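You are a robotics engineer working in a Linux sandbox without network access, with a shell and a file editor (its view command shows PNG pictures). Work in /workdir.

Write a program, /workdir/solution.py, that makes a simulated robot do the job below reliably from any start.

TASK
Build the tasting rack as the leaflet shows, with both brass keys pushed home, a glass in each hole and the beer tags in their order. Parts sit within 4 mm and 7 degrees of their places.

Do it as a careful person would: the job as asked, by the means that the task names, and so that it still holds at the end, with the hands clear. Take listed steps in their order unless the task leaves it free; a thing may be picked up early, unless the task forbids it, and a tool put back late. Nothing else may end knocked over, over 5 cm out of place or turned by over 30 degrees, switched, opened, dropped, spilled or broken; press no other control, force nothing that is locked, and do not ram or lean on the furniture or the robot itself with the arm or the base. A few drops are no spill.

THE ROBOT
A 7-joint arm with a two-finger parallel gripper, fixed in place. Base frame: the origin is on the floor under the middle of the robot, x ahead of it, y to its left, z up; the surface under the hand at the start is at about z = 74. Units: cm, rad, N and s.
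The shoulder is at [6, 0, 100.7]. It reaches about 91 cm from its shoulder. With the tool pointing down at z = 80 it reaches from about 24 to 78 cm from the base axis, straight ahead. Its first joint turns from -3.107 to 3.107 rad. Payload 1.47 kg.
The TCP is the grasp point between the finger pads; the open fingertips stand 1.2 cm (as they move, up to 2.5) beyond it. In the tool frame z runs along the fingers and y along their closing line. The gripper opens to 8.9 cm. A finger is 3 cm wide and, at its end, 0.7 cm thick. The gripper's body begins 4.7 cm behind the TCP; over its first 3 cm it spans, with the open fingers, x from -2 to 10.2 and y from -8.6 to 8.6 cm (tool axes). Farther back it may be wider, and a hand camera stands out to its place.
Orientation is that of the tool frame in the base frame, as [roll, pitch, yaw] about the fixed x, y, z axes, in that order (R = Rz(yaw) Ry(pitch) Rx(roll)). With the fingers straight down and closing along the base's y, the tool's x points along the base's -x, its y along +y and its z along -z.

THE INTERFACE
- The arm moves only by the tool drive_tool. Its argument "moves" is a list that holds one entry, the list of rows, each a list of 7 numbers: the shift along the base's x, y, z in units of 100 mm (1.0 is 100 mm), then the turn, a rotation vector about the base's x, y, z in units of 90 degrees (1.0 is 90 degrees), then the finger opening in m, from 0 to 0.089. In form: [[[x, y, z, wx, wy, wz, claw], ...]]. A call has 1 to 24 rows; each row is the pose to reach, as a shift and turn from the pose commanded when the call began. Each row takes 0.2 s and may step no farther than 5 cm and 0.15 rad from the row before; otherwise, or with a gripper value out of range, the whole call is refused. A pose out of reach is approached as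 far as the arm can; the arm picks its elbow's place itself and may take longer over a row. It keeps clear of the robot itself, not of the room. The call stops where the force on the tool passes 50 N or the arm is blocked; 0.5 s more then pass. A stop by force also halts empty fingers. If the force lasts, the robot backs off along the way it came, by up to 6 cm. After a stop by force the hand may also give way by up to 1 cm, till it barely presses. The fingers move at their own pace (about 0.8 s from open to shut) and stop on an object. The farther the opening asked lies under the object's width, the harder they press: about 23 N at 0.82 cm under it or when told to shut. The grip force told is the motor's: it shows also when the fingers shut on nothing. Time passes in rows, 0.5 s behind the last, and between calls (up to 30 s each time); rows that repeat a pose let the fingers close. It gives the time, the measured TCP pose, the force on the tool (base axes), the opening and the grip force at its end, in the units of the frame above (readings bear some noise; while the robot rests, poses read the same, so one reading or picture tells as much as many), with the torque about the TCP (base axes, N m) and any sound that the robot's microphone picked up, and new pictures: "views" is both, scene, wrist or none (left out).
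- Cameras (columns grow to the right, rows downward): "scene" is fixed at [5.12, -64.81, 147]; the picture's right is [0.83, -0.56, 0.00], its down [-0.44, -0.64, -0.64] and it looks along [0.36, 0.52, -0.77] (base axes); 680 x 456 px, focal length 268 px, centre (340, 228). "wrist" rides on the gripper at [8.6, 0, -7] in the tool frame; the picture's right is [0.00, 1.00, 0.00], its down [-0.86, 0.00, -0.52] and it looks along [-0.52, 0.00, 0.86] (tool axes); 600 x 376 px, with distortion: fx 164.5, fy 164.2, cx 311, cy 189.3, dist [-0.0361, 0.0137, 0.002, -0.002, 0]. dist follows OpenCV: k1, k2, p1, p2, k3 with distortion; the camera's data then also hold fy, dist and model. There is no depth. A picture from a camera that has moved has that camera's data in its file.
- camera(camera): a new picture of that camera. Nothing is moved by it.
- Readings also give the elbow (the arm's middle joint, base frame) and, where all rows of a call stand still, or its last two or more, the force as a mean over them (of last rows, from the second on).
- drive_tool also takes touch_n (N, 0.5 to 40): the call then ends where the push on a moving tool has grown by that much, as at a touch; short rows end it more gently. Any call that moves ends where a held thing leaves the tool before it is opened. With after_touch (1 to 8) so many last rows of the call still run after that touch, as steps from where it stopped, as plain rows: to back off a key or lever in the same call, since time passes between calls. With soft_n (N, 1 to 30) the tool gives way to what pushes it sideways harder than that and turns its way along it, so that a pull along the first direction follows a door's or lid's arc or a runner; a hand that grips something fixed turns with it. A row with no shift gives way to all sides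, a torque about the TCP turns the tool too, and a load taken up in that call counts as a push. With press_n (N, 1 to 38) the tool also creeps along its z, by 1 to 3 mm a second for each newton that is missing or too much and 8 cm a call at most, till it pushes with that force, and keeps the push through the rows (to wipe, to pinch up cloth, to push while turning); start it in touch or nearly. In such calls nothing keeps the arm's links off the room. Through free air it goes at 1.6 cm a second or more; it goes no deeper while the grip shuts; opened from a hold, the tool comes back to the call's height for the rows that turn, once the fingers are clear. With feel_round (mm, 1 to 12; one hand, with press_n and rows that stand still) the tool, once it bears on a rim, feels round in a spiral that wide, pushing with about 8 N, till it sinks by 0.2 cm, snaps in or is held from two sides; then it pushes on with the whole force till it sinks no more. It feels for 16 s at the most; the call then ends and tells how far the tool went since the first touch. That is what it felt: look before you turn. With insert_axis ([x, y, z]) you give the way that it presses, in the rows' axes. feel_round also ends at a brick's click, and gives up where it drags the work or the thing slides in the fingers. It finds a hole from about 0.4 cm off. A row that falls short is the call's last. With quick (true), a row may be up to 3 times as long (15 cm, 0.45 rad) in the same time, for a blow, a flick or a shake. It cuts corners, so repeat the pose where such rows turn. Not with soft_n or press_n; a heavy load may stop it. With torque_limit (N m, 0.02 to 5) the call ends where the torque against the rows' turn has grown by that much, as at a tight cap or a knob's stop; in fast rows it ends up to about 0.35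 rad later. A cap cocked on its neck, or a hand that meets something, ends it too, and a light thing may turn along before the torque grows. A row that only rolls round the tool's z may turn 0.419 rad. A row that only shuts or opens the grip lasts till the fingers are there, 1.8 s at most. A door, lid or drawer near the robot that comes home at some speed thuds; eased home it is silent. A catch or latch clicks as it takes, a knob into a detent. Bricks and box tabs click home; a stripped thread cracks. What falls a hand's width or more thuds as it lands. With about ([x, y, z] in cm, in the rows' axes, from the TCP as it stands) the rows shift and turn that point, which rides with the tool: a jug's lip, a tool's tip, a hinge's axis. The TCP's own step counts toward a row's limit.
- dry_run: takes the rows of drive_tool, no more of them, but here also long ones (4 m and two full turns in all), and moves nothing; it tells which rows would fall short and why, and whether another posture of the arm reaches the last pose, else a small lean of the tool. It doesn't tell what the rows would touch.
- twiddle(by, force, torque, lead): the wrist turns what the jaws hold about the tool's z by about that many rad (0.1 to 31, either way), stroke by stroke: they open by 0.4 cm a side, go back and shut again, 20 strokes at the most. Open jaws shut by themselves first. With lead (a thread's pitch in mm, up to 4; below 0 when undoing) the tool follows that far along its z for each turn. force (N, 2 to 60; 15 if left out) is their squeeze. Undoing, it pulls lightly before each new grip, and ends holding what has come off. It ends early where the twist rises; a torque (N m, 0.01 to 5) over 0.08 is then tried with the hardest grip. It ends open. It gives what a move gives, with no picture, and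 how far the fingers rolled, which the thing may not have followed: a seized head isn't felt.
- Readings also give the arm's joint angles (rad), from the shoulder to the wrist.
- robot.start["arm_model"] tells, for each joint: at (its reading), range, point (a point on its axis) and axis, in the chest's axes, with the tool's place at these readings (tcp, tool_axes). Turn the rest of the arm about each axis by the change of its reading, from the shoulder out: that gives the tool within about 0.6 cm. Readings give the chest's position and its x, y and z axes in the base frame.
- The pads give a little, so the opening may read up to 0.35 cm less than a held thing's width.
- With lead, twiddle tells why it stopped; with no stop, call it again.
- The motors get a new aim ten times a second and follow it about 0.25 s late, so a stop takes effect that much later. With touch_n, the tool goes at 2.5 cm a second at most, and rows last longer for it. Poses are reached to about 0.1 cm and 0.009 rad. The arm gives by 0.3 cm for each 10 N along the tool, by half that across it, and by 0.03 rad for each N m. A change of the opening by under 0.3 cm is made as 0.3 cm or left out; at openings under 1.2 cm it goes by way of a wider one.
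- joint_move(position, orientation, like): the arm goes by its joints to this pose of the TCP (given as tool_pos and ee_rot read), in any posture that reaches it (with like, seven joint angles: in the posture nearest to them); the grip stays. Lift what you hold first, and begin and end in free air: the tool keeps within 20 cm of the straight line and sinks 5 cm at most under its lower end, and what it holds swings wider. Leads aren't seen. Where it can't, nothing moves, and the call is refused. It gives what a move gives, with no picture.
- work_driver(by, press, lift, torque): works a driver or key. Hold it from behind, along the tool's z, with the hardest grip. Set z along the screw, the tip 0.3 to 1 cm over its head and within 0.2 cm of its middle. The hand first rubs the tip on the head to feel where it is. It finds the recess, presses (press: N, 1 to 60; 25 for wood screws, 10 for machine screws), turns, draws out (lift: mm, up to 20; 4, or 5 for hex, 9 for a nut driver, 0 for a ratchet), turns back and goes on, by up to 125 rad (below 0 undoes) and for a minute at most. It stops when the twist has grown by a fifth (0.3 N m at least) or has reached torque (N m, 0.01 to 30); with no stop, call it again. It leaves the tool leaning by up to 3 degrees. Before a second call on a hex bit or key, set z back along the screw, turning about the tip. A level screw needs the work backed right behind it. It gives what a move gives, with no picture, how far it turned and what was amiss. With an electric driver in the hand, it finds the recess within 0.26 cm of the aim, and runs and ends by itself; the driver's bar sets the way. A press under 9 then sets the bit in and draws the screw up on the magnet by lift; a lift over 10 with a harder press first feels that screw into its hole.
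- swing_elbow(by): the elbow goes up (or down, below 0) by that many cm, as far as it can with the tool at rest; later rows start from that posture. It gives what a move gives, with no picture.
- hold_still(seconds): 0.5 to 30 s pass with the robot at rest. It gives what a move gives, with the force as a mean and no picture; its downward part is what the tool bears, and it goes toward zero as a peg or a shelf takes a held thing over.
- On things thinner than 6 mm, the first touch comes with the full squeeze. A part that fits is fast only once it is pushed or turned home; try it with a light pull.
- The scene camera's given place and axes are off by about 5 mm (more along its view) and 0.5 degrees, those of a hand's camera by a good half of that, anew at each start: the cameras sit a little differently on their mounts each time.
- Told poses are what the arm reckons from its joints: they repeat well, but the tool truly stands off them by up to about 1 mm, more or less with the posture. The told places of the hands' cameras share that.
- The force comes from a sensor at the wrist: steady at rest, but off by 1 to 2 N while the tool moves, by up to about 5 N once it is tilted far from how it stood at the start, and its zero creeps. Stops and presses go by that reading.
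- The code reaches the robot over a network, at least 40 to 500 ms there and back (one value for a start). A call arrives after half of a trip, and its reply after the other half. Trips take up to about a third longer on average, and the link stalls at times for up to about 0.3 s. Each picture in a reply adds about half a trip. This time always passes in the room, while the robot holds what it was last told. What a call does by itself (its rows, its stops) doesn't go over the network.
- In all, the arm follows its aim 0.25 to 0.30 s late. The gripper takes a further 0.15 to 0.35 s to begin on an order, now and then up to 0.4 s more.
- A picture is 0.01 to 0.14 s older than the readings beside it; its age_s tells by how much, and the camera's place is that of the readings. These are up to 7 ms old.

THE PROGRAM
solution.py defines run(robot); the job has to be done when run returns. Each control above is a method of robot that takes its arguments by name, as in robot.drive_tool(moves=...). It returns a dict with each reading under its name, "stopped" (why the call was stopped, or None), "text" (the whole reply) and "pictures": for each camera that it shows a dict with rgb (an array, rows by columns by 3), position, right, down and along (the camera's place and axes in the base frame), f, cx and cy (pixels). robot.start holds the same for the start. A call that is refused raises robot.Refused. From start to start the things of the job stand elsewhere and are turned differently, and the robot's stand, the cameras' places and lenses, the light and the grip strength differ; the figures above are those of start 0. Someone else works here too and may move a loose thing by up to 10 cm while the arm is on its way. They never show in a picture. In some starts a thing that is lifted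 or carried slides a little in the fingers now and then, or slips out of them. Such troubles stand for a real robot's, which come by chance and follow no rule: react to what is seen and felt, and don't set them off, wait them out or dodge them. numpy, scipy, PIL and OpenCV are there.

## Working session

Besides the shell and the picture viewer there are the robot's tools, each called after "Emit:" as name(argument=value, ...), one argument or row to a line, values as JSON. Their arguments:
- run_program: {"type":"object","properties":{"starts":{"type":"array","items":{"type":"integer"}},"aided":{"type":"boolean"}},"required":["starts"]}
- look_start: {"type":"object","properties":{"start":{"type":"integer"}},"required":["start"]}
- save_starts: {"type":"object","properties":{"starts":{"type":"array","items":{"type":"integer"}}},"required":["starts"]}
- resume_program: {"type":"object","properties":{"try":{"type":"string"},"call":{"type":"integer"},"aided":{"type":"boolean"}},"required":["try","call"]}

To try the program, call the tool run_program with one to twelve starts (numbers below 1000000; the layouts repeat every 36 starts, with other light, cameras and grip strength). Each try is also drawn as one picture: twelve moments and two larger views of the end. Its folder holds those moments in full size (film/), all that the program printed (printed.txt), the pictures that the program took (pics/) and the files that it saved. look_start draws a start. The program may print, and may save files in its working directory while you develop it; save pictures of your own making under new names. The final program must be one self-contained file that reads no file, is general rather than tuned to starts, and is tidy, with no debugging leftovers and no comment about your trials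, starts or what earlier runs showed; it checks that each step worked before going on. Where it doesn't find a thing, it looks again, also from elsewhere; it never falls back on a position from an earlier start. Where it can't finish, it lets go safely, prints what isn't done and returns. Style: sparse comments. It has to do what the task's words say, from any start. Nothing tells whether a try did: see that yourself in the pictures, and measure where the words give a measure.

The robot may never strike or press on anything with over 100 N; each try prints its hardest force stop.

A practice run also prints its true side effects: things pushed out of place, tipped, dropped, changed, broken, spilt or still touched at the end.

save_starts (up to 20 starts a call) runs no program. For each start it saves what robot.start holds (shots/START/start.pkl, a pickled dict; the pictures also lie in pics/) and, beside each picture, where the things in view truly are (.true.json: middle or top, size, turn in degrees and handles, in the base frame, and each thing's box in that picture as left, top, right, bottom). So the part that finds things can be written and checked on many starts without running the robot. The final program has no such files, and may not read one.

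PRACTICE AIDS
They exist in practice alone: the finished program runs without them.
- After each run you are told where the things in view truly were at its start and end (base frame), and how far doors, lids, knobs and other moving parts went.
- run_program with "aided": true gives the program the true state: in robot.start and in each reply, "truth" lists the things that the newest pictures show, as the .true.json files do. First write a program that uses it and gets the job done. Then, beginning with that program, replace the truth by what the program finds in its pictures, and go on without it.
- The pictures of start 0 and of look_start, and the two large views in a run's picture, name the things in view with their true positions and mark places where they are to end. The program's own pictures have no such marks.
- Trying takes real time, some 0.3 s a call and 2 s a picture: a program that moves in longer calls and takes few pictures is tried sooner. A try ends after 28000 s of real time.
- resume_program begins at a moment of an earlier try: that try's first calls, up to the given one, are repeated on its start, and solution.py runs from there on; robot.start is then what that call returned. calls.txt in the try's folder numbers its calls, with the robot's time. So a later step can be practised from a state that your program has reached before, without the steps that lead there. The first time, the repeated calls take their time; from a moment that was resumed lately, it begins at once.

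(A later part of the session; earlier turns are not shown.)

```bash
cd /workdir; cat verdict.py; cat src/a_base.py src/b_parts.py src/c_fit.py src/c2_shapes.py src/d_kin.py src/e_arm.py
```

```text
exec(open('/workdir/dev.py').read())
def final_truth(run):
    L=readlog(run); out={}
    for n,name,kw,o,dt in L[-4:]:
        for t in o.get('truth',[]):
            lst=out.setdefault(t['name'],[])
            lst[:]=[u for u in lst if norm(np.array(u['centre'])-t['centre'])>1]+[t]
    return out,L
def verdict(run):
    T,L=final_truth(run)
    if 'flight paddle' not in T: return 'no truth'
    P=inv(tpose(T['flight paddle'][0],76.1,-3.3)); py=T['flight paddle'][0]['yaw']
    want=[('rack leg',(x,2,3.25),180) for x in(-17.4,17.4)]+[('glass deck',(0,2,4.4),180)]+[('brass key',(x,2,5.95),180) for x in(-17.65,17.65)]
    want+=[(b+' tag',(x,-4.4,1.0),180) for b,x in zip(TAG_TINTS,PLACES_X)]+[('flight glass',(x,2,4.75),1) for x in PLACES_X]
    bad=[];worst=0
    for nm,p,per in want:
        c=[(norm(apply(P,t['centre'])-p),t) for t in T.get(nm,[])]
        if not c: bad.append(nm+' unseen'); continue
        d,t=min(c,key=lambda c:c[0]); worst=max(worst,d)
        if d>.38 or t['tilt']>5 or abs(wrap(t['yaw']-py,per))>5: bad.append('%s %.2f t%d'%(nm,d,t['tilt']))
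    return 'worst %.2f %s t=%.0f'%(worst,bad or 'OK',[o['time_s'] for _,_,_,o,_ in L if 'time_s' in o][-1])
if __name__=='__main__':
  for r in sys.argv[1:]:
    for d in sorted(glob.glob(f'runs/{r}*')): print(d[5:],verdict(d[5:]),flush=True)
"""Builds the tasting rack: legs, deck, brass keys, beer tags, glasses. Units: cm, rad, N."""
import collections
import functools
import itertools

import cv2
import numpy as np
from scipy import ndimage
from scipy.optimize import linear_sum_assignment
from scipy.spatial import cKDTree
from scipy.spatial.transform import Rotation

X, Y, Z = np.eye(3)


def turn(vec):
    return cv2.Rodrigues(np.asarray(vec, float))[0]


def turn_of(R):
    return Rotation.from_matrix(R[:3, :3]).as_rotvec()


def frame(pos=(0, 0, 0), R=None):
    T = np.eye(4)
    T[:3, 3] = pos
    if R is not None:
        T[:3, :3] = R
    return T


def flat(x, y, z, yaw):
    return frame((x, y, z), turn(Z * yaw))


def nudge(v):
    return frame(v[:3], turn(v[3:6]))


def inv(T):
    return frame(-T[:3, :3].T @ T[:3, 3], T[:3, :3].T)


def apply(T, P):
    return np.asarray(P, float) @ T[:3, :3].T + T[:3, 3]


def shifted(T, d):
    return frame(T[:3, 3] + d, T[:3, :3])


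def yaw_of(T):
    return np.arctan2(T[1, 0], T[0, 0])


def wrap(a, period=2 * np.pi):
    return (a + period / 2) % period - period / 2


def norm(v):
    return np.sqrt(np.square(v).sum(-1))


def unit(v):
    return v / (norm(v)[..., None] + 1e-12)

MOUNT = frame((8.62, 0, -6.97), np.array([[0, -0.8554, -0.5179], [1, 0, 0], [0, -0.5179, 0.8554]]))


def tip_depth(width):
    """How far the fingertips stand beyond the TCP; they swing on 5.5 cm links."""
    return np.sqrt(5.5 ** 2 - (width / 2 - 0.9) ** 2) - 3.0


def hand_outline(width):
    """Convex pieces of the hand, in the tool frame, that cover it in the wrist picture."""
    tip, half = tip_depth(width), width / 2
    pieces = [[(x, y, z) for x in (-3.6, 3.6) for y in (-6.2, 6.2) for z in (-4.4, -7.5)]]
    for s in (-1, 1):
        knuckle = [(x, s * (half + y), tip - 4.4) for x in (-1.9, 1.9) for y in (-0.3, 2.6)]
        pieces.append(knuckle + [(x, s * (half + y), tip + z) for x, z in ((-1.9, -1), (1.9, -1), (-1.3, .35), (1.3, .35))
                                 for y in (-0.3, 1.1)])
        pieces.append(knuckle + [(x, s * y, -7.2) for x in (-1.9, 1.9) for y in (3, half + 5)])
    return [np.array(p, float) for p in pieces]


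def skin(lo, hi, step):
    """Points on the faces of a box."""
    grid = np.stack(np.meshgrid(*[np.linspace(a, b, int((b - a) / step) + 2) for a, b in zip(lo, hi)]), -1).reshape(-1, 3)
    return grid[(np.isclose(grid, lo) | np.isclose(grid, hi)).any(1)]


def glass_radius(height):
    return 1.95 + 0.65 * height / 9.5


class Shape:
    """A part as sampled edges, each with its two faces, and as boxes that hide what is behind."""

    def __init__(self, step):
        self.step, self.rows, self.boxes, self.round = step, [], [], False

    def edge(self, a, b, n1, n2, w1, w2, rim=0.12):
        a, b = np.array(a, float), np.array(b, float)
        length = norm(b - a)
        rim = min(rim, length / 3)
        count = max(2, int(length / self.step))
        for s in np.linspace(rim, length - rim, count):
            self.rows.append([*(a + (b - a) * s / length), *unit(b - a), *n1, *n2, w1, w2])
        return self

    def box(self, lo, hi, skip=(), solid=True):
        """skip names the faces whose edges are left out, such as 'z-'."""
        ends = np.array([lo, hi], float)
        size = ends[1] - ends[0]
        for k, i, j in ((0, 1, 2), (1, 0, 2), (2, 0, 1)):
            for si, sj in itertools.product((0, 1), repeat=2):
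                if "xyz"[i] + "-+"[si] in skip or "xyz"[j] + "-+"[sj] in skip:
                    continue
                a, b = ends.copy()
                a[i] = b[i] = ends[si, i]
                a[j] = b[j] = ends[sj, j]
                self.edge(a, b, np.eye(3)[i] * (2 * si - 1), np.eye(3)[j] * (2 * sj - 1), size[j], size[i])
        if solid:
            self.boxes.append(ends)
        return self

    def slot(self, x, y, z, dx, dy):
        for s in (-1, 1):
            self.edge((x - dx / 2, y + s * dy / 2, z), (x + dx / 2, y + s * dy / 2, z), Z, Z, 9, 9)
            self.edge((x + s * dx / 2, y - dy / 2, z), (x + s * dx / 2, y + dy / 2, z), Z, Z, 9, 9)
        return self

    def ring(self, x, y, z, r):
        for a in np.linspace(0, 2 * np.pi, int(2 * np.pi * r / self.step), endpoint=False):
            c, s = np.cos(a), np.sin(a)
            self.rows.append([x + r * c, y + r * s, z, -s, c, 0, *Z, *Z, 9, 9])
        return self

    def done(self):
        self.P, self.T, self.N1, self.N2, self.W = np.split(np.array(self.rows), [3, 6, 9, 12], axis=1)
        self.skin = self.surface(1.5)
        self.middle, self.size = (self.skin.min(0) + self.skin.max(0)) / 2, norm(np.ptp(self.skin, axis=0))
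        return self

    def surface(self, step, inset=0.0):
        points = np.vstack([skin(lo + inset, hi - inset, step) for lo, hi in self.boxes])
        if self.round:
            points[:, :2] = unit(points[:, :2]) * (glass_radius(points[:, 2:]) - inset)
        return points


def hidden(P, solids):
    """Which points lie behind one of the (pose, box) solids; all in the camera's frame."""
    out = np.zeros(len(P), bool)
    for T, (lo, hi) in solids:
        back = inv(T)
        eye = back[:3, 3]
        d = apply(back, P) - eye
        d[np.abs(d) < 1e-9] = 1e-9
        a, b = (lo - eye) / d, (hi - eye) / d
        enter, leave = np.minimum(a, b).max(1), np.maximum(a, b).min(1)
        out |= (enter < np.minimum(leave, 1)) & (leave > 0)
    return out


def solids_of(shape, T, grow=0.0):
    return [(T, box + np.array([[-grow], [grow]])) for box in shape.boxes]


class View:
    """One picture. told is the camera's pose as the robot gives it."""

    def __init__(self, pic, width=None):
        self.rgb = np.asarray(pic["rgb"], np.float32)
        self.told = frame(pic["position"], Rotation.from_matrix(
            np.array([pic["right"], pic["down"], pic["along"]]).T).as_matrix())
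        self.pose = self.told
        self.f = np.array([pic["f"], pic.get("fy", pic["f"])])
        self.c = np.array([pic["cx"], pic["cy"]])
        self.dist = np.array(pic.get("dist", np.zeros(5)), float)
        self.free = np.ones(self.rgb.shape[:2], np.uint8)
        self.on_hand = width is not None
        if self.on_hand:
            self.mask_hand(width)

    def pixels(self, P):
        z = np.maximum(P[:, 2], 0.05)
        x, y = np.clip(P[:, 0] / z, -3, 3), np.clip(P[:, 1] / z, -3, 3)
        k1, k2, p1, p2, k3 = self.dist
        r2 = x * x + y * y
        g = 1 + r2 * (k1 + r2 * (k2 + r2 * k3))
        return self.c + self.f * np.stack([x * g + 2 * p1 * x * y + p2 * (r2 + 2 * x * x),
                                           y * g + p1 * (r2 + 2 * y * y) + 2 * p2 * x * y], -1)

    def rays(self, uv):
        K = np.array([[self.f[0], 0, self.c[0]], [0, self.f[1], self.c[1]], [0, 0, 1]])
        xy = cv2.undistortPointsIter(np.asarray(uv, float).reshape(-1, 1, 2), K, self.dist, None, None, (3, 30, 1e-8))
        return unit(np.c_[xy.reshape(-1, 2), np.ones(len(xy))])

    def mask_hand(self, width):
        for corners in hand_outline(width):
            uv = self.pixels(apply(inv(MOUNT), corners))
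            cv2.fillConvexPoly(self.free, cv2.convexHull(np.round(uv).astype(np.int32)), 0)

    def shows(self, uv, margin=3):
        h, w = self.free.shape
        u, v = np.round(uv).astype(int).T
        inside = (u >= margin) & (u < w - margin) & (v >= margin) & (v < h - margin)
        return inside & (self.free[np.clip(v, 0, h - 1), np.clip(u, 0, w - 1)] > 0)

    def sample(self, uv, image=None):
        uv = uv.astype(np.float32)
        return cv2.remap(self.rgb if image is None else image.astype(np.float32), uv[..., 0], uv[..., 1],
                         cv2.INTER_CUBIC if image is None else cv2.INTER_LINEAR, borderMode=cv2.BORDER_REPLICATE)

    def at(self, points, image):
        """The image's values at points of the room, and which of the points are in view."""
        P = apply(inv(self.pose), points.reshape(-1, 3))
        uv, shape = self.pixels(P), points.shape[:-1]
        seen = self.shows(uv) & (P[:, 2] > 0.42 * norm(P))
        return self.sample(uv.reshape(-1, shape[-1], 2), image).reshape(shape + image.shape[2:]), seen.reshape(shape)


def visible_edges(view, shape, T, solids, masked=True):
    """The edge samples that should show clearly: indices, pixels and image normals. Faces of no width show only as an outline."""
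    P, R = apply(T, shape.P), T[:3, :3]
    sight = unit(P)
    facing = np.stack([-(sight * (n @ R.T)).sum(1) for n in (shape.N1, shape.N2)], 1)
    breadth = facing * shape.W * view.f[0] / norm(P)[:, None]
    sliver = (breadth > 0.4) & (breadth < 2.5)
    uv = view.pixels(P)
    along = view.pixels(P + 0.01 * shape.T @ R.T) - uv
    ok = np.where(shape.W[:, 0] > 0, (breadth.max(1) > 2.5) & ~sliver.any(1), facing.prod(1) < 0) & (sight[:, 2] > 0.42)
    ok &= norm(along) > 0.002 * view.f[0] / norm(P)
    ok &= view.shows(uv) if masked else (uv > 3).all(1) & (uv < np.array(view.free.shape[::-1]) - 4).all(1)
    idx = np.flatnonzero(ok)
    idx = idx[~hidden(P[idx], solids_of(shape, T, -0.03) * (not shape.round) + solids)]
    along = unit(along[idx])
    return idx, uv[idx], np.c_[-along[:, 1], along[:, 0]]


def seek_edges(view, uv, normal, reach):
    """How far along each normal the likeliest edge lies, and its contrast."""
    s = np.arange(-reach - 1.5, reach + 1.51, 0.25)
    side = np.c_[normal[:, 1], -normal[:, 0]]
    line = uv[:, None] + s[None, :, None] * normal[:, None]
    profile = sum(view.sample(line + k * side[:, None]) for k in (-1, 0, 1)) / 3
    level = profile.mean(2)
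    slope = norm(profile[:, 6:] - profile[:, :-6]) / np.sqrt(40 + level.mean(1, keepdims=True))
    s = s[3:-3]
    peak = (slope[:, 1:-1] >= slope[:, :-2]) & (slope[:, 1:-1] > slope[:, 2:])
    score = peak * np.sqrt(slope[:, 1:-1]) * np.exp(-0.5 * (s[1:-1] / (0.8 * reach + 0.5)) ** 2)
    k, rows = score.argmax(1) + 1, np.arange(len(uv))
    a, b, c = (slope[rows, k + d] for d in (-1, 0, 1))
    offset = s[k] + 0.125 * (a - c) / np.minimum(a - 2 * b + c, -1e-6)
    return offset, b * (score.max(1) > 0)


class Sight:
    """A shape in a view; place maps the unknowns to its pose in the camera's frame."""

    def __init__(self, view, shape, place, solids=(), masked=True):
        self.view, self.shape, self.place, self.solids, self.masked = view, shape, place, list(solids), masked


class Fit:
    """Least squares of model edges against picture edges, with a prior of the given spread about zero."""

    def __init__(self, sights, spread, reaches=(5, 3, 2, 1.5, 1.5), x=None):
        self.sights, self.spread = sights, np.array(spread, float)
        self.x = np.zeros(len(spread)) if x is None else np.array(x, float)
        for reach in reaches:
            self.step(reach)

    def step(self, reach):
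        J, r, w, self.detail = [np.zeros((0, len(self.x)))], [[]], [[]], []
        for s in self.sights:
            T = s.place(self.x)
            idx, uv, normal = visible_edges(s.view, s.shape, T, s.solids, s.masked)
            if not len(idx):
                continue
            offset, contrast = seek_edges(s.view, uv, normal, reach)
            jac = np.zeros((len(idx), len(self.x)))
            for k, d in enumerate(np.eye(len(self.x)) * 1e-4):
                moved = s.place(self.x + d)
                if not np.array_equal(moved, T):
                    jac[:, k] = ((s.view.pixels(apply(moved, s.shape.P[idx])) - uv) * normal).sum(1) / 1e-4
            J.append(jac)
            r.append(offset)
            w.append(np.clip((contrast - 0.5) / 2.0, 0, 1))
            self.detail.append((s, idx, uv, normal, offset, w[-1]))
        J, r, w = np.vstack(J), np.concatenate(r), np.concatenate(w)
        prior, dx = 1 / self.spread ** 2, np.zeros(len(self.x))
        for scale in np.geomspace(reach, max(0.35, reach / 5), 6):
            weight = w / (1 + ((r - J @ dx) / scale) ** 2) ** 2
            dx = np.linalg.solve((J.T * weight) @ J + np.diag(prior), (J.T * weight) @ r - prior * self.x)
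        self.x = self.x + dx
        self.matches = int(((np.abs(r - J @ dx) < 0.7) & (w > 0.1)).sum())
        self.samples, self.share = len(r), self.matches / max(len(r), 1)


def paddle_shape():
    s = Shape(0.6).box((-19.6, -6, -2.1), (19.6, 6, 0), skip=["z-"])
    s.boxes.append(np.array([(19.6, -1.9, -2.1), (26.2, 1.9, 0)]))
    s.step = 0.25
    for x in (-LEG_X, LEG_X):
        s.slot(x, ROW_Y, 0, 1.3, 3.7)
    for x in PLACES_X:
        s.slot(x, TAG_Y, 0, 4.7, 0.8)
    return s.done()


def deck_shape():
    s = Shape(0.6).box((-19.8, -3, -1.2), (19.8, 3, 0), skip=["z-"])
    s.step = 0.25
    for x in (-LEG_X, LEG_X):
        s.slot(x, 0, 0, 1.34, 3.1)
    s.step = 0.5
    for x in PLACES_X:
        s.ring(x, 0, 0, 2.44)
    return s.done()


def leg_shape():
    s = Shape(0.2).box((-0.6, -2.8, 0), (0.6, 2.8, 3.8))
    s.box((-0.6, -1.5, 3.8), (0.6, 1.5, 7.1), skip=["z-", "z+"])
    s.box((-0.45, -1.35, 7.1), (0.45, 1.35, 7.55), skip=["z-"])
    s.box((-0.6, -1.8, -1.05), (0.6, 1.8, 0), skip=["z+"])
    return s.done()


def key_shape():
    s = Shape(0.12).box((0.35, -0.7, 0), (1.75, 0.7, 1.9))
    s.box((-1.45, -0.4, 0), (0.35, 0.4, 0.8), skip=["x-", "x+"])
    s.boxes[-1][0, 0] = -1.75
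    return s.done()


def glass_shape():
    s = Shape(0.4).ring(0, 0, GLASS_HEIGHT, 2.5)
    for a in np.radians(np.arange(0, 360, 15)):
        left, out, right = (turn(Z * (a + d)) @ unit(np.array([1, 0, -0.068])) for d in np.radians([-7.5, 0, 7.5]))
        s.edge(*(out * (1, 1, 0) * glass_radius(z) + Z * z for z in (0, GLASS_HEIGHT)), left, right, 0, 0, 0.5)
    s.boxes, s.round = [np.array([(-2.6, -2.6, 0), (2.6, 2.6, GLASS_HEIGHT)])], True
    return s.done()


def leaflet_shape():
    s = Shape(1.0).box((-21, 0, 0), (21, 26, 0.01), skip=["z-", "y+"])
    s.boxes = [np.array([(-21, 0, -0.6), (21, 31, 0)])]
    return s.done()


LEG_X, ROW_Y, TAG_Y, PLACES_X = 17.4, 2.0, -4.4, 6.2 * np.arange(-2, 3)
GLASS_HEIGHT, LEAFLET_LEAN = 9.5, frame((0, 0, 0.25), turn(X * np.pi / 3))
PADDLE, DECK, LEG, KEY, GLASS, LEAFLET = paddle_shape(), deck_shape(), leg_shape(), key_shape(), glass_shape(), leaflet_shape()
BLOCK = Shape(0.6).box((-7, -10, -1.6), (7, 10, 0), skip=["z-"]).done()
TAG = Shape(0.15).box((-2.3, -0.35, 0), (2.3, 0.35, 4.2)).done()


UPPER_ARM, FOREARM = 29.8, 35.1


class Kinematics:
    """The arm's joints, for telling what is in reach with the elbow up."""

    def __init__(self, start):
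        model = start["arm_model"]
        chest = frame(start["chest position"], np.array(start["chest axes"]).T)
        self.at, self.range = np.array(model["at"]), np.array(model["range"])
        self.points = apply(chest, model["point"])
        self.axes = unit(np.array(model["axis"]) @ chest[:3, :3].T)
        self.tool = chest @ frame(model["tcp"], Rotation.from_matrix(np.array(model["tool_axes"]).T).as_matrix())
        self.shoulder = self.points[1]

    def forward(self, q):
        T, points, axes = np.eye(4), np.zeros((7, 3)), np.zeros((7, 3))
        for k in range(7):
            points[k], axes[k] = apply(T, self.points[k]), T[:3, :3] @ self.axes[k]
            R = turn(self.axes[k] * (q[k] - self.at[k]))
            T = T @ frame(self.points[k] - R @ self.points[k], R)
        return T @ self.tool, points, axes

    def bearing(self, p):
        return np.arctan2(p[1] - self.shoulder[1], p[0] - self.shoulder[0])

    def distance(self, p):
        return norm(np.asarray(p)[:2] - self.shoulder[:2])

    def wrist(self, T):
        """Where a tool pose puts the wrist, from the shoulder."""
        flange = T[:3, 3] - 24.7 * T[:3, 2] - self.shoulder
        return flange - 7.6 * unit(flange - (flange @ T[:3, 2]) * T[:3, 2])

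    def stretch(self, T):
        return norm(self.wrist(T))

    def bend(self, T):
        """How far the hand is bent down or aside from the forearm's line; below zero the wrist tends to flip over."""
        wrist = self.wrist(T)
        far, out = norm(wrist), unit(wrist * (1, 1, 0))
        slope = np.arcsin(wrist[2] / far) - np.arccos(min(1, (FOREARM ** 2 + far ** 2 - UPPER_ARM ** 2) / (2 * FOREARM * far))) - 0.22
        return T[:3, 2] @ (np.sin(slope) * out - np.cos(slope) * Z) + 0.4 * abs(T[1, 2] * out[0] - T[0, 2] * out[1])

    def solve(self, goal):
        """Joint angles that reach the pose with room to spare, or None."""
        heading = self.bearing(goal[:3, 3] - 20 * goal[:3, 2])
        q = np.array([heading, 0.5, 0, 1.8, 0, 0.8, wrap(heading - yaw_of(goal))])
        use = [0, 1, 3, 4, 5, 6]
        for _ in range(30):
            T, points, axes = self.forward(q)
            miss = np.r_[(goal - T)[:3, 3] / 30, turn_of(goal @ inv(T))]
            if norm(miss) < 1e-3:
                q[6] = wrap(q[6])
                roomy = (q > self.range[:, 0] + 0.08).all() and (q < self.range[:, 1] - 0.08).all()
                return q if roomy and q[5] > 0.1 and q[3] > 0.6 else None
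            J = np.r_[np.cross(axes, T[:3, 3] - points).T / 30, axes.T][:, use]
            dq = J.T @ np.linalg.solve(J @ J.T + 2e-3 * np.eye(6), miss)
            q[use] += dq / max(1, np.abs(dq).max() / 0.4)
        return None

DOWN = np.diag([1.0, -1, -1])
MAX_WIDTH = 8.9


class Trouble(Exception):
    """A step did not work out."""


class Hopeless(Exception):
    """The job cannot be finished."""


def downward(pos, heading, lean=0.0):
    """Tool pose with the camera on the heading's side and the fingers leaning that way."""
    return frame(pos, turn(Z * heading) @ turn(-Y * lean) @ DOWN)


def between(A, B, s):
    return frame(A[:3, 3] + s * (B - A)[:3, 3], turn(s * turn_of(B @ inv(A))) @ A[:3, :3])


def gap(A, B):
    return norm((A - B)[:3, 3]), 2 * np.arcsin(min(1, norm((A - B)[:3, :3].ravel()) / 8 ** 0.5))


class Arm:
    """Moves by absolute poses. aim is the commanded pose, tool the measured one."""

    def __init__(self, robot):
        self.robot, self.joints, self.offset = robot, Kinematics(robot.start), np.eye(4)
        self.note(robot.start)
        self.aim, self.aim_known, self.opening = self.tool, False, min(self.width, MAX_WIDTH)

    def note(self, reply):
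        self.reply, self.stopped, self.width = reply, reply["stopped"], reply["gripper_width"]
        self.reading = frame(reply["tool_pos"], Rotation.from_euler("xyz", reply["ee_rot"]).as_matrix())
        self.tool = frame((self.reading + self.offset)[:3, 3], (self.offset @ self.reading)[:3, :3])
        self.force, self.angles = np.array(reply["wrist_force"]), np.array(reply["joint angles"])

    def drive(self, poses, opening=None, **options):
        """Runs through the poses; tells whether it got to the last one."""
        if opening is not None:
            self.opening = float(np.clip(opening, 0, MAX_WIDTH))
        for first in range(0, len(poses), 24):
            part, start = poses[first:first + 24], self.aim
            rows = [[*(T - start)[:3, 3] / 10, *turn_of(T @ inv(start)) / (np.pi / 2), self.opening / 100] for T in part]
            self.note(self.robot.drive_tool(moves=[np.array(rows).tolist()], **options))
            self.aim = part[-1]
            if self.stopped:
                line = [between(a, b, s) for a, b in zip([start] + part, part) for s in np.linspace(0, 1, 21)]
                self.aim = min(line, key=lambda T: np.dot(gap(T, self.tool), (1, 10)))
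            off = gap(self.aim, self.tool)
            if off[0] > 0.6 or off[1] > 0.05:
                self.aim, self.aim_known = self.tool, False
                return False
            if self.stopped:
                return False
        return True

    def move(self, goal, step=4.0, opening=None, wait=0, **options):
        far, angle = gap(self.aim, goal)
        count = int(max(1, np.ceil(far / step), np.ceil(angle / 0.14)))
        poses = [between(self.aim, goal, k / count) for k in range(1, count + 1)]
        return self.drive(poses + [goal] * wait, opening, **options)

    def shift(self, d, step=4.0, **options):
        return self.move(shifted(self.aim, d), step, **options)

    def grip(self, opening):
        self.drive([self.aim], opening)

    def settle(self, goal):
        """Goes to a pose by the joints, which puts the elbow up and fixes the commanded pose."""
        angles = self.joints.solve(goal)
        if angles is None:
            return False
        try:
            self.note(self.robot.joint_move(position=goal[:3, 3].tolist(), like=angles.tolist(),
                                            orientation=Rotation.from_matrix(goal[:3, :3]).as_euler("xyz").tolist()))
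        except self.robot.Refused:
            return False
        self.aim_known = not self.stopped
        self.aim = goal if self.aim_known else self.tool
        return self.aim_known

    def raise_elbow(self):
        try:
            self.note(self.robot.swing_elbow(by=30))
        except self.robot.Refused:
            pass
        log("elbow", self.angles, self.stopped, gap(self.aim, self.tool))

    def picture(self):
        """A wrist picture; its pose is finer than the tool's reading, and so corrects it."""
        view = View(self.robot.camera(camera="wrist")["pictures"]["wrist"], self.width)
        self.tool = view.told @ inv(MOUNT)
        self.offset = frame((self.tool - self.reading)[:3, 3], (self.tool @ inv(self.reading))[:3, :3])
        self.aim, self.aim_known = between(self.aim, self.tool, 0.6 if self.aim_known else 1), True
        return view
```

```bash
cd /workdir; cat src/f_find.py src/f2_hull.py src/g_plan.py
```

```text
TABLE = 74.0


def ramp(v, zero, one):
    return np.clip((v - zero) / (one - zero), 0, 1)


def tints(rgb):
    """Warmth, greenness and brightness, on log scales."""
    r, g, b = np.moveaxis(np.log(np.maximum(rgb, 0) + 8), -1, 0)
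    return np.stack([r - b, g - (r + b) / 2, (r + g + b) / 3], -1)


def table_tint(views):
    """The table is the bluest broad surface in front of the robot."""
    spots = np.array([(x, y, TABLE) for x in range(25, 80, 2) for y in range(-50, 60, 2)], float)
    found = np.vstack([t[seen] for t, seen in (v.at(spots, tints(v.rgb)) for v in views)])
    return np.median(found[np.abs(found[:, 0] - np.percentile(found[:, 0], 12)) < 0.1], 0)


def is_table(t):
    return ramp(np.abs(t[..., 0]), 0.25, 0.12)


def is_wood(t):
    return ramp(t[..., 0], 0.5, 0.7) * ramp(t[..., 2], -0.6, -0.3)


def is_white(t):
    return ramp(np.abs(t[..., 0] - 0.36), 0.24, 0.14) * ramp(t[..., 2], -0.15, 0.1)


def is_brass(t):
    return ramp(t[..., 0], 0.25, 0.65) * ramp(t[..., 1], 0.0, 0.08)


class Plan:
    """A level grid over the table, onto which the views are laid."""

    def __init__(self, z, cell, lo=(-5, -80), hi=(110, 100)):
        x, y = np.meshgrid(np.arange(lo[0], hi[0], cell), np.arange(lo[1], hi[1], cell))
        self.cell, self.points = cell, np.stack([x, y, np.full_like(x, z)], -1)

    def lay(self, view, image):
        return view.at(self.points, image)

    def mean(self, views, feature):
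        layers = [self.lay(v, feature(v.tint)) for v in views]
        return sum(m * seen for m, seen in layers) / np.maximum(sum(seen * 1.0 for _, seen in layers), 1)

    def peaks(self, score, apart, floor, count):
        """Grid indices of the best separate maxima."""
        score, found = score.copy(), []
        while len(found) < count and score.max() > floor:
            at = np.unravel_index(score.argmax(), score.shape)
            found.append(at)
            score[norm(self.points - self.points[at]) < apart] = -np.inf
        return found

    def match(self, layer, pattern, yaws, count=3):
        """Poses at which the pattern, a weight for each (x, y), agrees best with the layer."""
        span = np.arange(-int(30 / self.cell), int(30 / self.cell) + 1) * self.cell
        x, y = np.meshgrid(span, span)
        best, best_yaw = np.full(layer.shape, -1.0), np.zeros(layer.shape)
        for yaw in yaws:
            kernel = pattern(x * np.cos(yaw) + y * np.sin(yaw), y * np.cos(yaw) - x * np.sin(yaw))
            score = cv2.filter2D(layer.astype(np.float32), -1, (kernel / np.abs(kernel).sum()).astype(np.float32),
                                 borderType=cv2.BORDER_CONSTANT)
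            best_yaw[score > best], best = yaw, np.maximum(score, best)
        return [(best[at], flat(*self.points[at], best_yaw[at])) for at in self.peaks(best, 6, 0.3, count)]


def within(x, y, x0, x1, y0, y1):
    return ((x > x0) & (x < x1) & (y > y0) & (y < y1)) * 1.0


def paddle_pattern(x, y):
    inside = np.maximum(within(x, y, -19.6, 19.6, -6, 6), 2 * within(x, y, 19.6, 26, -1.7, 1.7))
    return inside - 1.5 * (inside == 0) * within(x, y, -25, 28, -8, 8)


def deck_pattern(x, y):
    inside = within(x, y, -19.8, 19.8, -3, 3)
    holes = (np.hypot(wrap(x, 6.2), y) < 2.44) & (np.abs(x) < 15)
    return inside * ~holes * 2 - 0.7 * holes - (inside == 0) * within(x, y, -22.5, 22.5, -5, 5)


def block_pattern(x, y):
    inside = within(x, y, -7, 7, -10, 10)
    return inside * (1 - 0.7 * within(x, y, -5.5, 5.5, -8.5, 8.5)) - (inside == 0) * within(x, y, -9.5, 9.5, -12.5, 12.5)


def leaflet_pattern(x, y):
    return within(x, y, -21, 21, 0, 4) - within(x, y, -23, 23, -3, 0) - 3 * within(np.abs(x), y, 22.5, 25.5, -2, 1.5)


def degrees(first, last, step=3):
    return np.radians(np.arange(first, last, step))


def spot_paddle(views):
    plan = Plan(TABLE + 2.1, 0.5)
    return plan.match(plan.mean(views, lambda t: is_wood(t) - is_table(t)), paddle_pattern, degrees(0, 360))


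def spot_deck(views):
    plan = Plan(TABLE + 1.2, 0.5)
    return plan.match(plan.mean(views, lambda t: is_wood(t) - is_table(t)), deck_pattern, degrees(0, 180))


def deck_outline(x, y):
    rings = np.where(np.abs(x) < 15.5, np.abs(np.hypot(wrap(x, 6.2), y) - 2.44), 9)
    return (np.minimum(np.abs(np.maximum(np.abs(x) - 19.8, np.abs(y) - 3)), rings) < 0.2) * 1.0


def is_edge(t):
    t = cv2.GaussianBlur(t, (0, 0), 1.0)
    return ramp(np.hypot(norm(cv2.Sobel(t, -1, 1, 0)), norm(cv2.Sobel(t, -1, 0, 1))), 0.1, 0.6)


def spot_fallen_deck(views, spot, yaw):
    """On the paddle the deck shows only by its edges."""
    plans = [Plan(TABLE + height, 0.25, spot - 31, spot + 31) for height in (1.2, 3.3, 5.5, 7.1, 10.8)]
    return [pose for plan in plans for _, pose in plan.match(plan.mean(views, is_edge), deck_outline, yaw + degrees(-30, 31, 2), 2)]


def spot_block(views):
    plan = Plan(TABLE + 1.6, 0.5)
    return plan.match(plan.mean(views, lambda t: is_white(t) - is_table(t)), block_pattern, degrees(0, 180))


def spot_leaflet(views):
    plan = Plan(TABLE + 0.3, 0.5)
    found = plan.match(plan.mean(views, lambda t: is_white(t) - is_table(t)), leaflet_pattern, degrees(-180, 0, 2))
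    return [(score, pose @ LEAFLET_LEAN) for score, pose in found]


def spot_glasses(views, plan, count):
    """Glasses show as thin bright rings at the height of their rims."""
    span = np.arange(-int(3 / plan.cell), int(3 / plan.cell) + 1) * plan.cell
    x, y = np.meshgrid(span, span)
    ring = np.exp(-0.5 * ((np.hypot(x, y) - 2.48) / 0.15) ** 2).astype(np.float32)
    total = weight = 0
    for view in views:
        layer, seen = plan.lay(view, np.log(view.rgb.min(2) + 8))
        disc = cv2.getStructuringElement(cv2.MORPH_ELLIPSE, (int(1.3 / plan.cell) | 1,) * 2)
        ridge = ramp(cv2.morphologyEx(layer, cv2.MORPH_TOPHAT, disc), 0.04, 0.25) * seen
        cover = cv2.filter2D(seen.astype(np.float32), -1, ring / ring.sum())
        inner = cv2.filter2D(ridge, -1, (np.hypot(x, y) < 1.8) / (np.hypot(x, y) < 1.8).sum())
        total += (cv2.filter2D(ridge, -1, ring / ring.sum()) - 0.7 * inner) * (cover > 0.6)
        weight += cover * (cover > 0.6)
    score = total / np.maximum(weight, 1.3 if len(views) > 1 else 0.8)
    return [(score[at], frame(plan.points[at] - Z * GLASS_HEIGHT)) for at in plan.peaks(score, 4.5, 0.2, count)]


def rim_near(view, pose):
    """The best rim within a centimetre of where a standing glass is thought to be."""
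    pos = pose[:3, 3]
    rims = spot_glasses([view], Plan(pos[2] + GLASS_HEIGHT, 0.08, pos - 4.4, pos + 4.4), 3)
    return next(((score, frame(p[:3, 3], pose[:3, :3])) for score, p in rims if norm(p[:3, 3] - pos) < 1), (0, pose))


class Thing:
    """base is what it stands in; last is where it was when it got lost; sure, that a search has borne its pose out."""

    def __init__(self, name, shape, pose=None):
        self.name, self.shape, self.pose, self.base = name, shape, pose, None
        self.last, self.sure = None, False

    @property
    def pos(self):
        return self.pose[:3, 3]

    @property
    def middle(self):
        return apply(self.pose, self.shape.middle)

    @property
    def upright(self):
        return self.pose[2, 2] > 0.995

    def lose(self, why):
        self.last, self.pose, self.base = self.pose, None, None
        return Trouble(f"the {self.name} {why}")


def solids_in(view, things, grow=0.0):
    return [s for t in things for s in solids_of(t.shape, inv(view.pose) @ t.pose, grow)]


class Blob:
    """The pixels round a spot, for comparing a colour's outline with that of a shape."""

    def __init__(self, views, centre, radius, feature, others):
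        self.patches = []
        span = np.linspace(-radius, radius, 29)
        disc = np.array([(a, b) for a in span for b in span if np.hypot(a, b) <= radius])
        for view in views:
            ahead = centre - view.pose[:3, 3]
            right = unit(np.cross(ahead, view.pose[:3, 1]))
            points = centre + disc[:, :1] * right + disc[:, 1:] * unit(np.cross(ahead, right))
            value, seen = view.at(points, view.tint)
            far = apply(inv(view.pose), points) * 1.6
            seen &= ~hidden(far, solids_in(view, others, 0.25))
            if seen.mean() > 0.3 and is_table(value[seen]).mean() > 0.3:
                self.patches.append((inv(view.pose), far[seen], feature(value[seen]), min(1, 25 / norm(ahead))))

    def overlap(self, shape, pose):
        both = either = 0
        for back, far, value, weight in self.patches:
            inside = hidden(far, solids_of(shape, back @ pose))
            both += weight * value[inside].sum()
            either += weight * (inside.sum() + value[~inside].sum())
        return both / max(either, 30)

    def best(self, shape, poses):
        """Slides and turns the likeliest of the poses over the table until the outlines agree."""
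        found = []
        for score, pose in sorted(((self.overlap(shape, p), p) for p in poses), key=lambda c: -c[0])[:4]:
            for step in (0.4, 0.4, 0.2, 0.2, 0.1, 0.1):
                for dx, dy, yaw in np.r_[np.eye(3), -np.eye(3)] * (step, step, step / 2):
                    other = frame(pose[:3, 3] + (dx, dy, 0), turn(Z * yaw) @ pose[:3, :3])
                    score, pose = max((score, pose), (self.overlap(shape, other), other), key=lambda c: c[0])
            found.append((score, pose))
        return max(found, key=lambda c: c[0])


def key_at(views, spot, others):
    blob = Blob(views, np.r_[spot[:2], TABLE + 0.8], 3.2, is_brass, others)
    return blob.best(KEY, [flat(*spot[:2], TABLE, yaw) @ frame((-0.5, 0, 0)) for yaw in degrees(0, 360, 20)])


def spot_keys(views, others, plan, count):
    """Keys are small brass blobs with bare table round them."""
    obstacles = Obstacles(others)
    free = np.array([obstacles.nearest(row) > 0.5 for row in plan.points])
    brass = (plan.mean(views, is_brass) * free).astype(np.float32)
    busy = (plan.mean(views, lambda t: 1 - is_table(t)) * free).astype(np.float32)
    near, wide = (cv2.GaussianBlur(m, (0, 0), s / plan.cell) for m, s in ((brass, 0.7), (busy, 3.0)))
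    spots = [plan.points[at] for at in plan.peaks(near - wide, 3, 0.1, count + 3)]
    return sorted((key_at(views, spot, others) for spot in spots), key=lambda c: -c[0])


class Obstacles:
    """The boxes of some things, for measuring distances to them."""

    def __init__(self, things):
        rows = [(inv(t.pose), lo, hi, t.shape.round) for t in things for lo, hi in t.shape.boxes]
        self.back, self.lo, self.hi, self.round = (np.array(column) for column in zip(*rows))

    def distances(self, points, boxes=slice(None)):
        """Signed distances, a row for each box."""
        back, hi, cylinder = self.back[boxes], self.hi[boxes, :, None], self.round[boxes]
        local = back[:, :3, :3] @ points.T + back[:, :3, 3:]
        d = np.maximum(self.lo[boxes, :, None] - local, local - hi)
        d[cylinder, 0], d[cylinder, 1] = np.hypot(local[cylinder, 0], local[cylinder, 1]) - hi[cylinder, 0], -9
        return np.sqrt((np.maximum(d, 0) ** 2).sum(1)) + np.minimum(d.max(1), 0)

    def nearest(self, points):
        return self.distances(points).min(0)

    def clearance(self, T, cloud, most):
        near = self.distances(apply(T, cloud.centres)) < most + 2.6
        if not near.any():
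            return most
        return min(most, self.distances(apply(T, cloud.points[near.any(0)[cloud.index]]), near.any(1)).min())


def is_yellow(t):
    shine = ramp(t[..., 2], 0.4, 0.55)
    return ramp(t[..., 1] - 0.15 * t[..., 0] + 0.06 * shine, -0.045, 0.02) * ramp(t[..., 0] + 0.2 * shine, 0.35, 0.6)


COLOURS = {
    "key": is_yellow,
    "wheat tag": is_yellow,
    "leg": lambda t: ramp(0.1 * t[..., 0] - t[..., 1], 0.05, 0.085) * ramp(t[..., 0], 0.25, 0.45) * ramp(t[..., 2], 0.1, -0.1),
    "glass": lambda t: np.maximum(ramp(t[..., 1], 0.015, 0.04) * ramp(t[..., 0], 0.55, 0.4), ramp(t[..., 2], 0.5, 0.65)),
    "pilsner tag": lambda t: ramp(-t[..., 0] - 0.6 * np.minimum(t[..., 2], 0), 0.15, 0.32) * ramp(t[..., 0], 0.25, 0.15),
    "pale ale tag": lambda t: ramp(t[..., 0] - 0.25 * t[..., 2], 1.0, 1.2) * ramp(t[..., 1], 0.06, 0.12),
    "amber tag": lambda t: ramp(t[..., 1], -0.05, -0.12),
    "stout tag": lambda t: ramp(t[..., 0], 0.15, 0.24) * ramp(t[..., 0] + 0.4 * t[..., 2], 0.4, 0.25) * ramp(t[..., 2], -0.15, -0.35)}
SIDES = [turn(v) for v in (X * 0, X * np.pi, X * np.pi / 2, -X * np.pi / 2, Y * np.pi / 2, -Y * np.pi / 2)]
GLASS_LYING = turn(X * np.arctan2(GLASS_HEIGHT, 0.65))


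class Hull:
    """A grid of cells above the table, each with the votes of all views that it is filled by a thing of one colour."""

    def __init__(self, views, thing, others, centre, half, cell):
        self.cell, self.corner = cell, np.r_[centre[:2] - half, TABLE - cell / 2]
        self.shape, self.grains = thing.shape, thing.shape.surface(thing.shape.size / 11, 0.15) - thing.shape.middle
        counts = (int(2 * half / cell),) * 2 + (int(min(15, centre[2] - TABLE + half) / cell),)
        self.points = self.corner + cell * np.moveaxis(np.indices(counts), 0, -1)
        cells, self.votes = self.points.reshape(-1, 3), np.zeros(counts)
        near = [t for t in others if t.shape is not GLASS and Obstacles([t]).nearest(centre[None])[0] < half + 12]
        for view in views:
            mask = COLOURS[thing.name](cv2.GaussianBlur(view.tint, (0, 0), 0.6)).astype(np.float32)
            gaps = np.ones((9, 9) if thing.shape in (TAG, GLASS) else (3, 3), np.uint8)
            value, seen = view.at(self.points, cv2.morphologyEx(mask, cv2.MORPH_CLOSE, gaps))
            P = apply(inv(view.pose), cells)
            covered, alike = np.zeros((2, len(P)), bool)
            covered[seen.ravel()] = hidden(P[seen.ravel()], solids_in(view, near, 0.05))
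            likely = (seen & (value > 0.3)).ravel()
            alike[likely] = hidden(P[likely] * 4, solids_in(view, [t for t in others if t.shape.size < 12 or t.shape is thing.shape], 0.15))
            self.votes += (value - 0.65) * seen * ~(covered | alike).reshape(counts) / len(views)
        apart = Obstacles(near).nearest(cells).reshape(counts) if near else np.full(counts, 99.0)
        self.votes[apart < -cell] = -0.65
        self.afloat = np.minimum(apart, self.points[..., 2] - TABLE) > 0.5 * self.shape.size

    def likeliest(self, count):
        """Separate spots with many votes, at which a part could be resting on something."""
        blurred = ndimage.gaussian_filter(np.maximum(self.votes, 0), 0.15 * self.shape.size / self.cell, mode="constant") * ~self.afloat
        for _ in range(count):
            spot = self.points.reshape(-1, 3)[blurred.argmax()]
            blurred[norm(self.points - spot) < 0.6 * self.shape.size] = 0
            yield spot

    def rate(self, turns, middles):
        at = (np.einsum("nij,pj->inp", turns, self.grains) + (middles - self.corner).T[..., None]) / self.cell
        return ndimage.map_coordinates(self.votes, at, order=1, cval=-0.65).mean(1) - 0.004 * (middles[:, 2] - TABLE)

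    def poses(self, spot, tilting, count=8):
        """Shakes many copies of the shape till they lie in the cells with most votes; gives the best distinct ones."""
        random, size = np.random.default_rng(0), self.shape.size
        turns = np.array([turn(Z * yaw) @ side for side in SIDES for yaw in degrees(0, 360, 12)])
        middles = spot + random.normal(size=(len(turns), 3)) * 0.05 * size
        scores = self.rate(turns, middles)
        for step in np.geomspace(0.12, 0.005, 120):
            moved = middles + random.normal(size=middles.shape) * step * size / 2
            turned = Rotation.from_rotvec(random.normal(size=middles.shape) * step * np.array([tilting, tilting, 1])).as_matrix() @ turns
            rated = self.rate(turned, moved)
            better = rated > scores
            turns[better], middles[better], scores[better] = turned[better], moved[better], rated[better]
        found = []
        for k in np.argsort(-scores):
            pose = frame(middles[k], turns[k]) @ frame(-self.shape.middle)
            if len(found) < count and all(gap(pose, other)[1] > 0.6 for other in found):
                found.append(pose)
        return found


def levelled(shape, pose):
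    """The pose, laid exactly flat on what bears it if it nearly is so."""
    ups, near = ([Z, GLASS_LYING[2]], 0.99) if shape is GLASS else ([side[2] for side in SIDES], 0.998)
    up = pose[:3, :3] @ max(ups, key=lambda up: up @ pose[2, :3])
    if up[2] < near:
        return pose
    pose = frame(apply(pose, shape.middle), turn(np.cross(up, Z)) @ pose[:3, :3]) @ frame(-shape.middle)
    drop = min(apply(pose, shape.skin)[:, 2].min() - TABLE - np.array([0, 1.2, 1.6, 2.1, 7.1]), key=abs)
    return shifted(pose, -Z * drop * (abs(drop) < 0.35))


def lettering(views, pose, others):
    """How streaky a tag is in its upper half, against the lower."""
    total = 0
    for view in views:
        eye = apply(inv(pose), view.pose[:3, 3]) - TAG.middle
        face = apply(pose, [[(x, 0.35 * np.sign(eye[1]), z) for x in np.linspace(-1.7, 1.7, 24)] for z in np.linspace(0.8, 3.4, 14)])
        value, seen = view.at(face, view.rgb.mean(2))
        seen &= ~hidden(apply(inv(view.pose), face.reshape(-1, 3)), solids_in(view, others, -0.03)).reshape(seen.shape)
        seen &= seen[::-1]
        streaks = np.minimum(np.abs(value[:, 2:] - 2 * value[:, 1:-1] + value[:, :-2]), 25) * (seen[:, 2:] & seen[:, :-2])
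        total += (streaks[8:].mean() - streaks[:6].mean()) * eye[1] ** 2 / norm(eye) ** 3
    return total


def oriented(shape, pose, views, others):
    """Of the poses with the same outline, the one that the grips are made for."""
    if shape is GLASS:
        up = (Z - 0.05 * unit(pose[:3, 3] * (1, 1, 0))) @ pose[:3, :3]
        return pose @ flat(0, 0, 0, np.arctan2(-up[0], up[1]))
    if shape is TAG and lettering(views, pose, others) + 0.02 * pose[2, 2] < 0:
        return pose @ frame(2 * TAG.middle, SIDES[1])
    return pose


FULL_STRETCH, LEAST_STRETCH, LEAST_BEND, MAX_ROLL = 64.3, 15.0, 0.03, 2.9


@functools.lru_cache(None)
def hand_points(width):
    """Points on the hand and wrist, in the tool frame."""
    tip, half, wide = tip_depth(width), width / 2, 5.4 + 0.38 * width
    finger = [(tip, 1.25, half, half + 0.7), (tip - 1, 1.5, half, half + 0.7), (tip - 1.1, 1.5, half, half + 1.35),
              (tip - 3, 1.6, half, half + 1.5), (tip - 4, 1.8, half, half + 2.2), (-4.2, 1.8, half, wide), (-7.5, 1.8, 0, wide)]
    points = []
    for a, b in zip(finger, finger[1:]):
        for z, x, y0, y1 in np.linspace(a, b, int((a[0] - b[0]) / 0.6) + 2):
            points += [(u, side * v, z) for u in np.linspace(-x, x, 5) for v in (y0, y1) for side in (-1, 1)]
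    boxes = [((-3.5, -5.5, -12), (3.5, 5.5, -4.2)), ((-6, -2.5, -12), (-3.5, 2.5, -7.6)), ((7, -2.3, -10.5), (11.2, 2.3, -6.0)),
             ((3.5, -1.5, -13), (9, 1.5, -8.5))]
    points += [p for lo, hi in boxes for p in skin(lo, hi, 1.4)]
    points += [(5.5 * np.cos(a), 5.5 * np.sin(a), z) for a in degrees(0, 360, 40) for z in range(-13, -32, -3)]
    return np.array(points)


class Cloud:
    """Points that move with the tool, sorted into coarse cells."""

    def __init__(self, points):
        cells, index = np.unique(np.round(points / 3), axis=0, return_inverse=True)
        self.points, self.centres, self.index = points, cells * 3, index.ravel()


@functools.lru_cache(None)
def hand_cloud(width):
    return Cloud(hand_points(width))


def chord(a, b, steps):
    """Cylinder coordinates along a nearly straight line that keeps off the robot."""
    line = np.linspace(a, b, steps + 1)
    half = min(abs(b[0] - a[0]) / 2, 1.0)
    line[:, 1] = np.maximum(line[:, 1] * np.cos(half) / np.cos(np.linspace(-half, half, steps + 1)), np.minimum(line[:, 1], 32))
    return line


class Planner:
    """Ways for the hand, in cylinder coordinates round the shoulder."""

    def __init__(self, joints):
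        self.joints, self.axis = joints, joints.shoulder * (1, 1, 0)

    def split(self, T):
        """bearing, distance, height, roll against the bearing, and the tool's lean"""
        pos, swing = T[:3, 3], np.cross(-Z, T[:3, 2])
        swing = unit(swing) * np.arctan2(norm(swing), -T[2, 2])
        heading, bearing = yaw_of(turn(-swing) @ T[:3, :3]), self.joints.bearing(pos)
        return np.r_[bearing, self.joints.distance(pos), pos[2], wrap(heading - bearing), (turn(-Z * bearing) @ swing)[:2]]

    def join(self, c):
        pos = self.axis + (c[1] * np.cos(c[0]), c[1] * np.sin(c[0]), c[2])
        return frame(pos, turn(Z * c[0]) @ turn((c[4], c[5], 0)) @ turn(Z * c[3]) @ DOWN)

    def reaches(self, T):
        return LEAST_STRETCH < self.joints.stretch(T) < FULL_STRETCH and abs(self.split(T)[3]) < MAX_ROLL

    def pulled_in(self, c):
        """The pose, drawn toward the robot as far as its reach asks for."""
        for _ in range(3):
            T = self.join(c)
            excess = self.joints.stretch(T) - FULL_STRETCH
            if excess <= 0:
                break
            c = c - np.eye(6)[1] * 1.1 * excess
        return T

    def leg(self, a, b):
        probes = [self.pulled_in(c) for c in chord(a, b, 8)]
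        count = int(1 + 8 * np.max([np.divide(gap(P, Q), (4.4, 0.135)) for P, Q in zip(probes, probes[1:])]))
        return [self.pulled_in(c) for c in chord(a, b, count)[1:]]

    def exposure(self, corners, hazard):
        line = np.vstack([chord(p, q, 20) for p, q in zip(corners, corners[1:])])
        xy = self.axis[:2] + line[:, 1:2] * np.c_[np.cos(line[:, 0]), np.sin(line[:, 0])]
        return hazard(xy[1:]) @ norm(np.diff(xy, axis=0))

    def route(self, start, goal, cloud, obstacles, hazard=None):
        """The lowest and least hazardous way that keeps well clear, or else as clear as can be."""
        a, b = self.split(start), self.split(goal)

        def room(T):
            return obstacles.clearance(T, cloud, 3.2)

        def way_out(c, rise, cap, swing):
            up = np.r_[c[0] + (swing or 0) * (c[1] > cap), c[1], max(a[2], b[2]) + rise, c[3:]]
            return [c] + [up] * (swing is not None) + [np.r_[up[0], min(c[1], cap), up[2:]]]

        def way(*form):
            return way_out(a, *form) + way_out(b, *form)[::-1]

        def spare(T):
            return room(T) - np.interp(min(norm((T - end)[:3, 3]) for end in (start, goal)), (2, 6 + max(0, 2 - need)), (need, 3))

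        need, far = min(3.0, room(start) - 0.1, room(goal) - 0.1), max(a[1], b[1])
        forms = [(0.25 * max(0, far - cap) + extra + (0.5 * self.exposure(way(0, cap, swing), hazard) if hazard else 0), cap, swing)
                 for cap in (99, 68, 60, 52, 44, 36) for swing, extra in ((None, 0), (0, 3), (0.13, 6), (-0.13, 6))
                 if cap < far or (cap == 99 and swing is None)]
        ways = sorted(((cost + rise, rise, *form) for cost, *form in forms for rise in (0, 3, 6, 10, 15)), key=lambda w: w[0])
        for least, (_, *form) in itertools.product(np.linspace(0, min(-0.3, -0.3 - need), 6), ways):
            corners = way(*form)
            legs = [(p, q) for p, q in zip(corners, corners[1:]) if norm(p - q) > 1e-6]
            if all(spare(self.pulled_in(c)) >= least for p, q in legs for c in chord(p, q, 4)[1:]):
                poses = [T for part in itertools.starmap(self.leg, legs) for T in part + part[-1:]][:-1]
                if all(min(spare(T), room(between(before, T, 0.5)) - need) >= least for before, T in zip([start] + poses, poses)):
                    return poses
```

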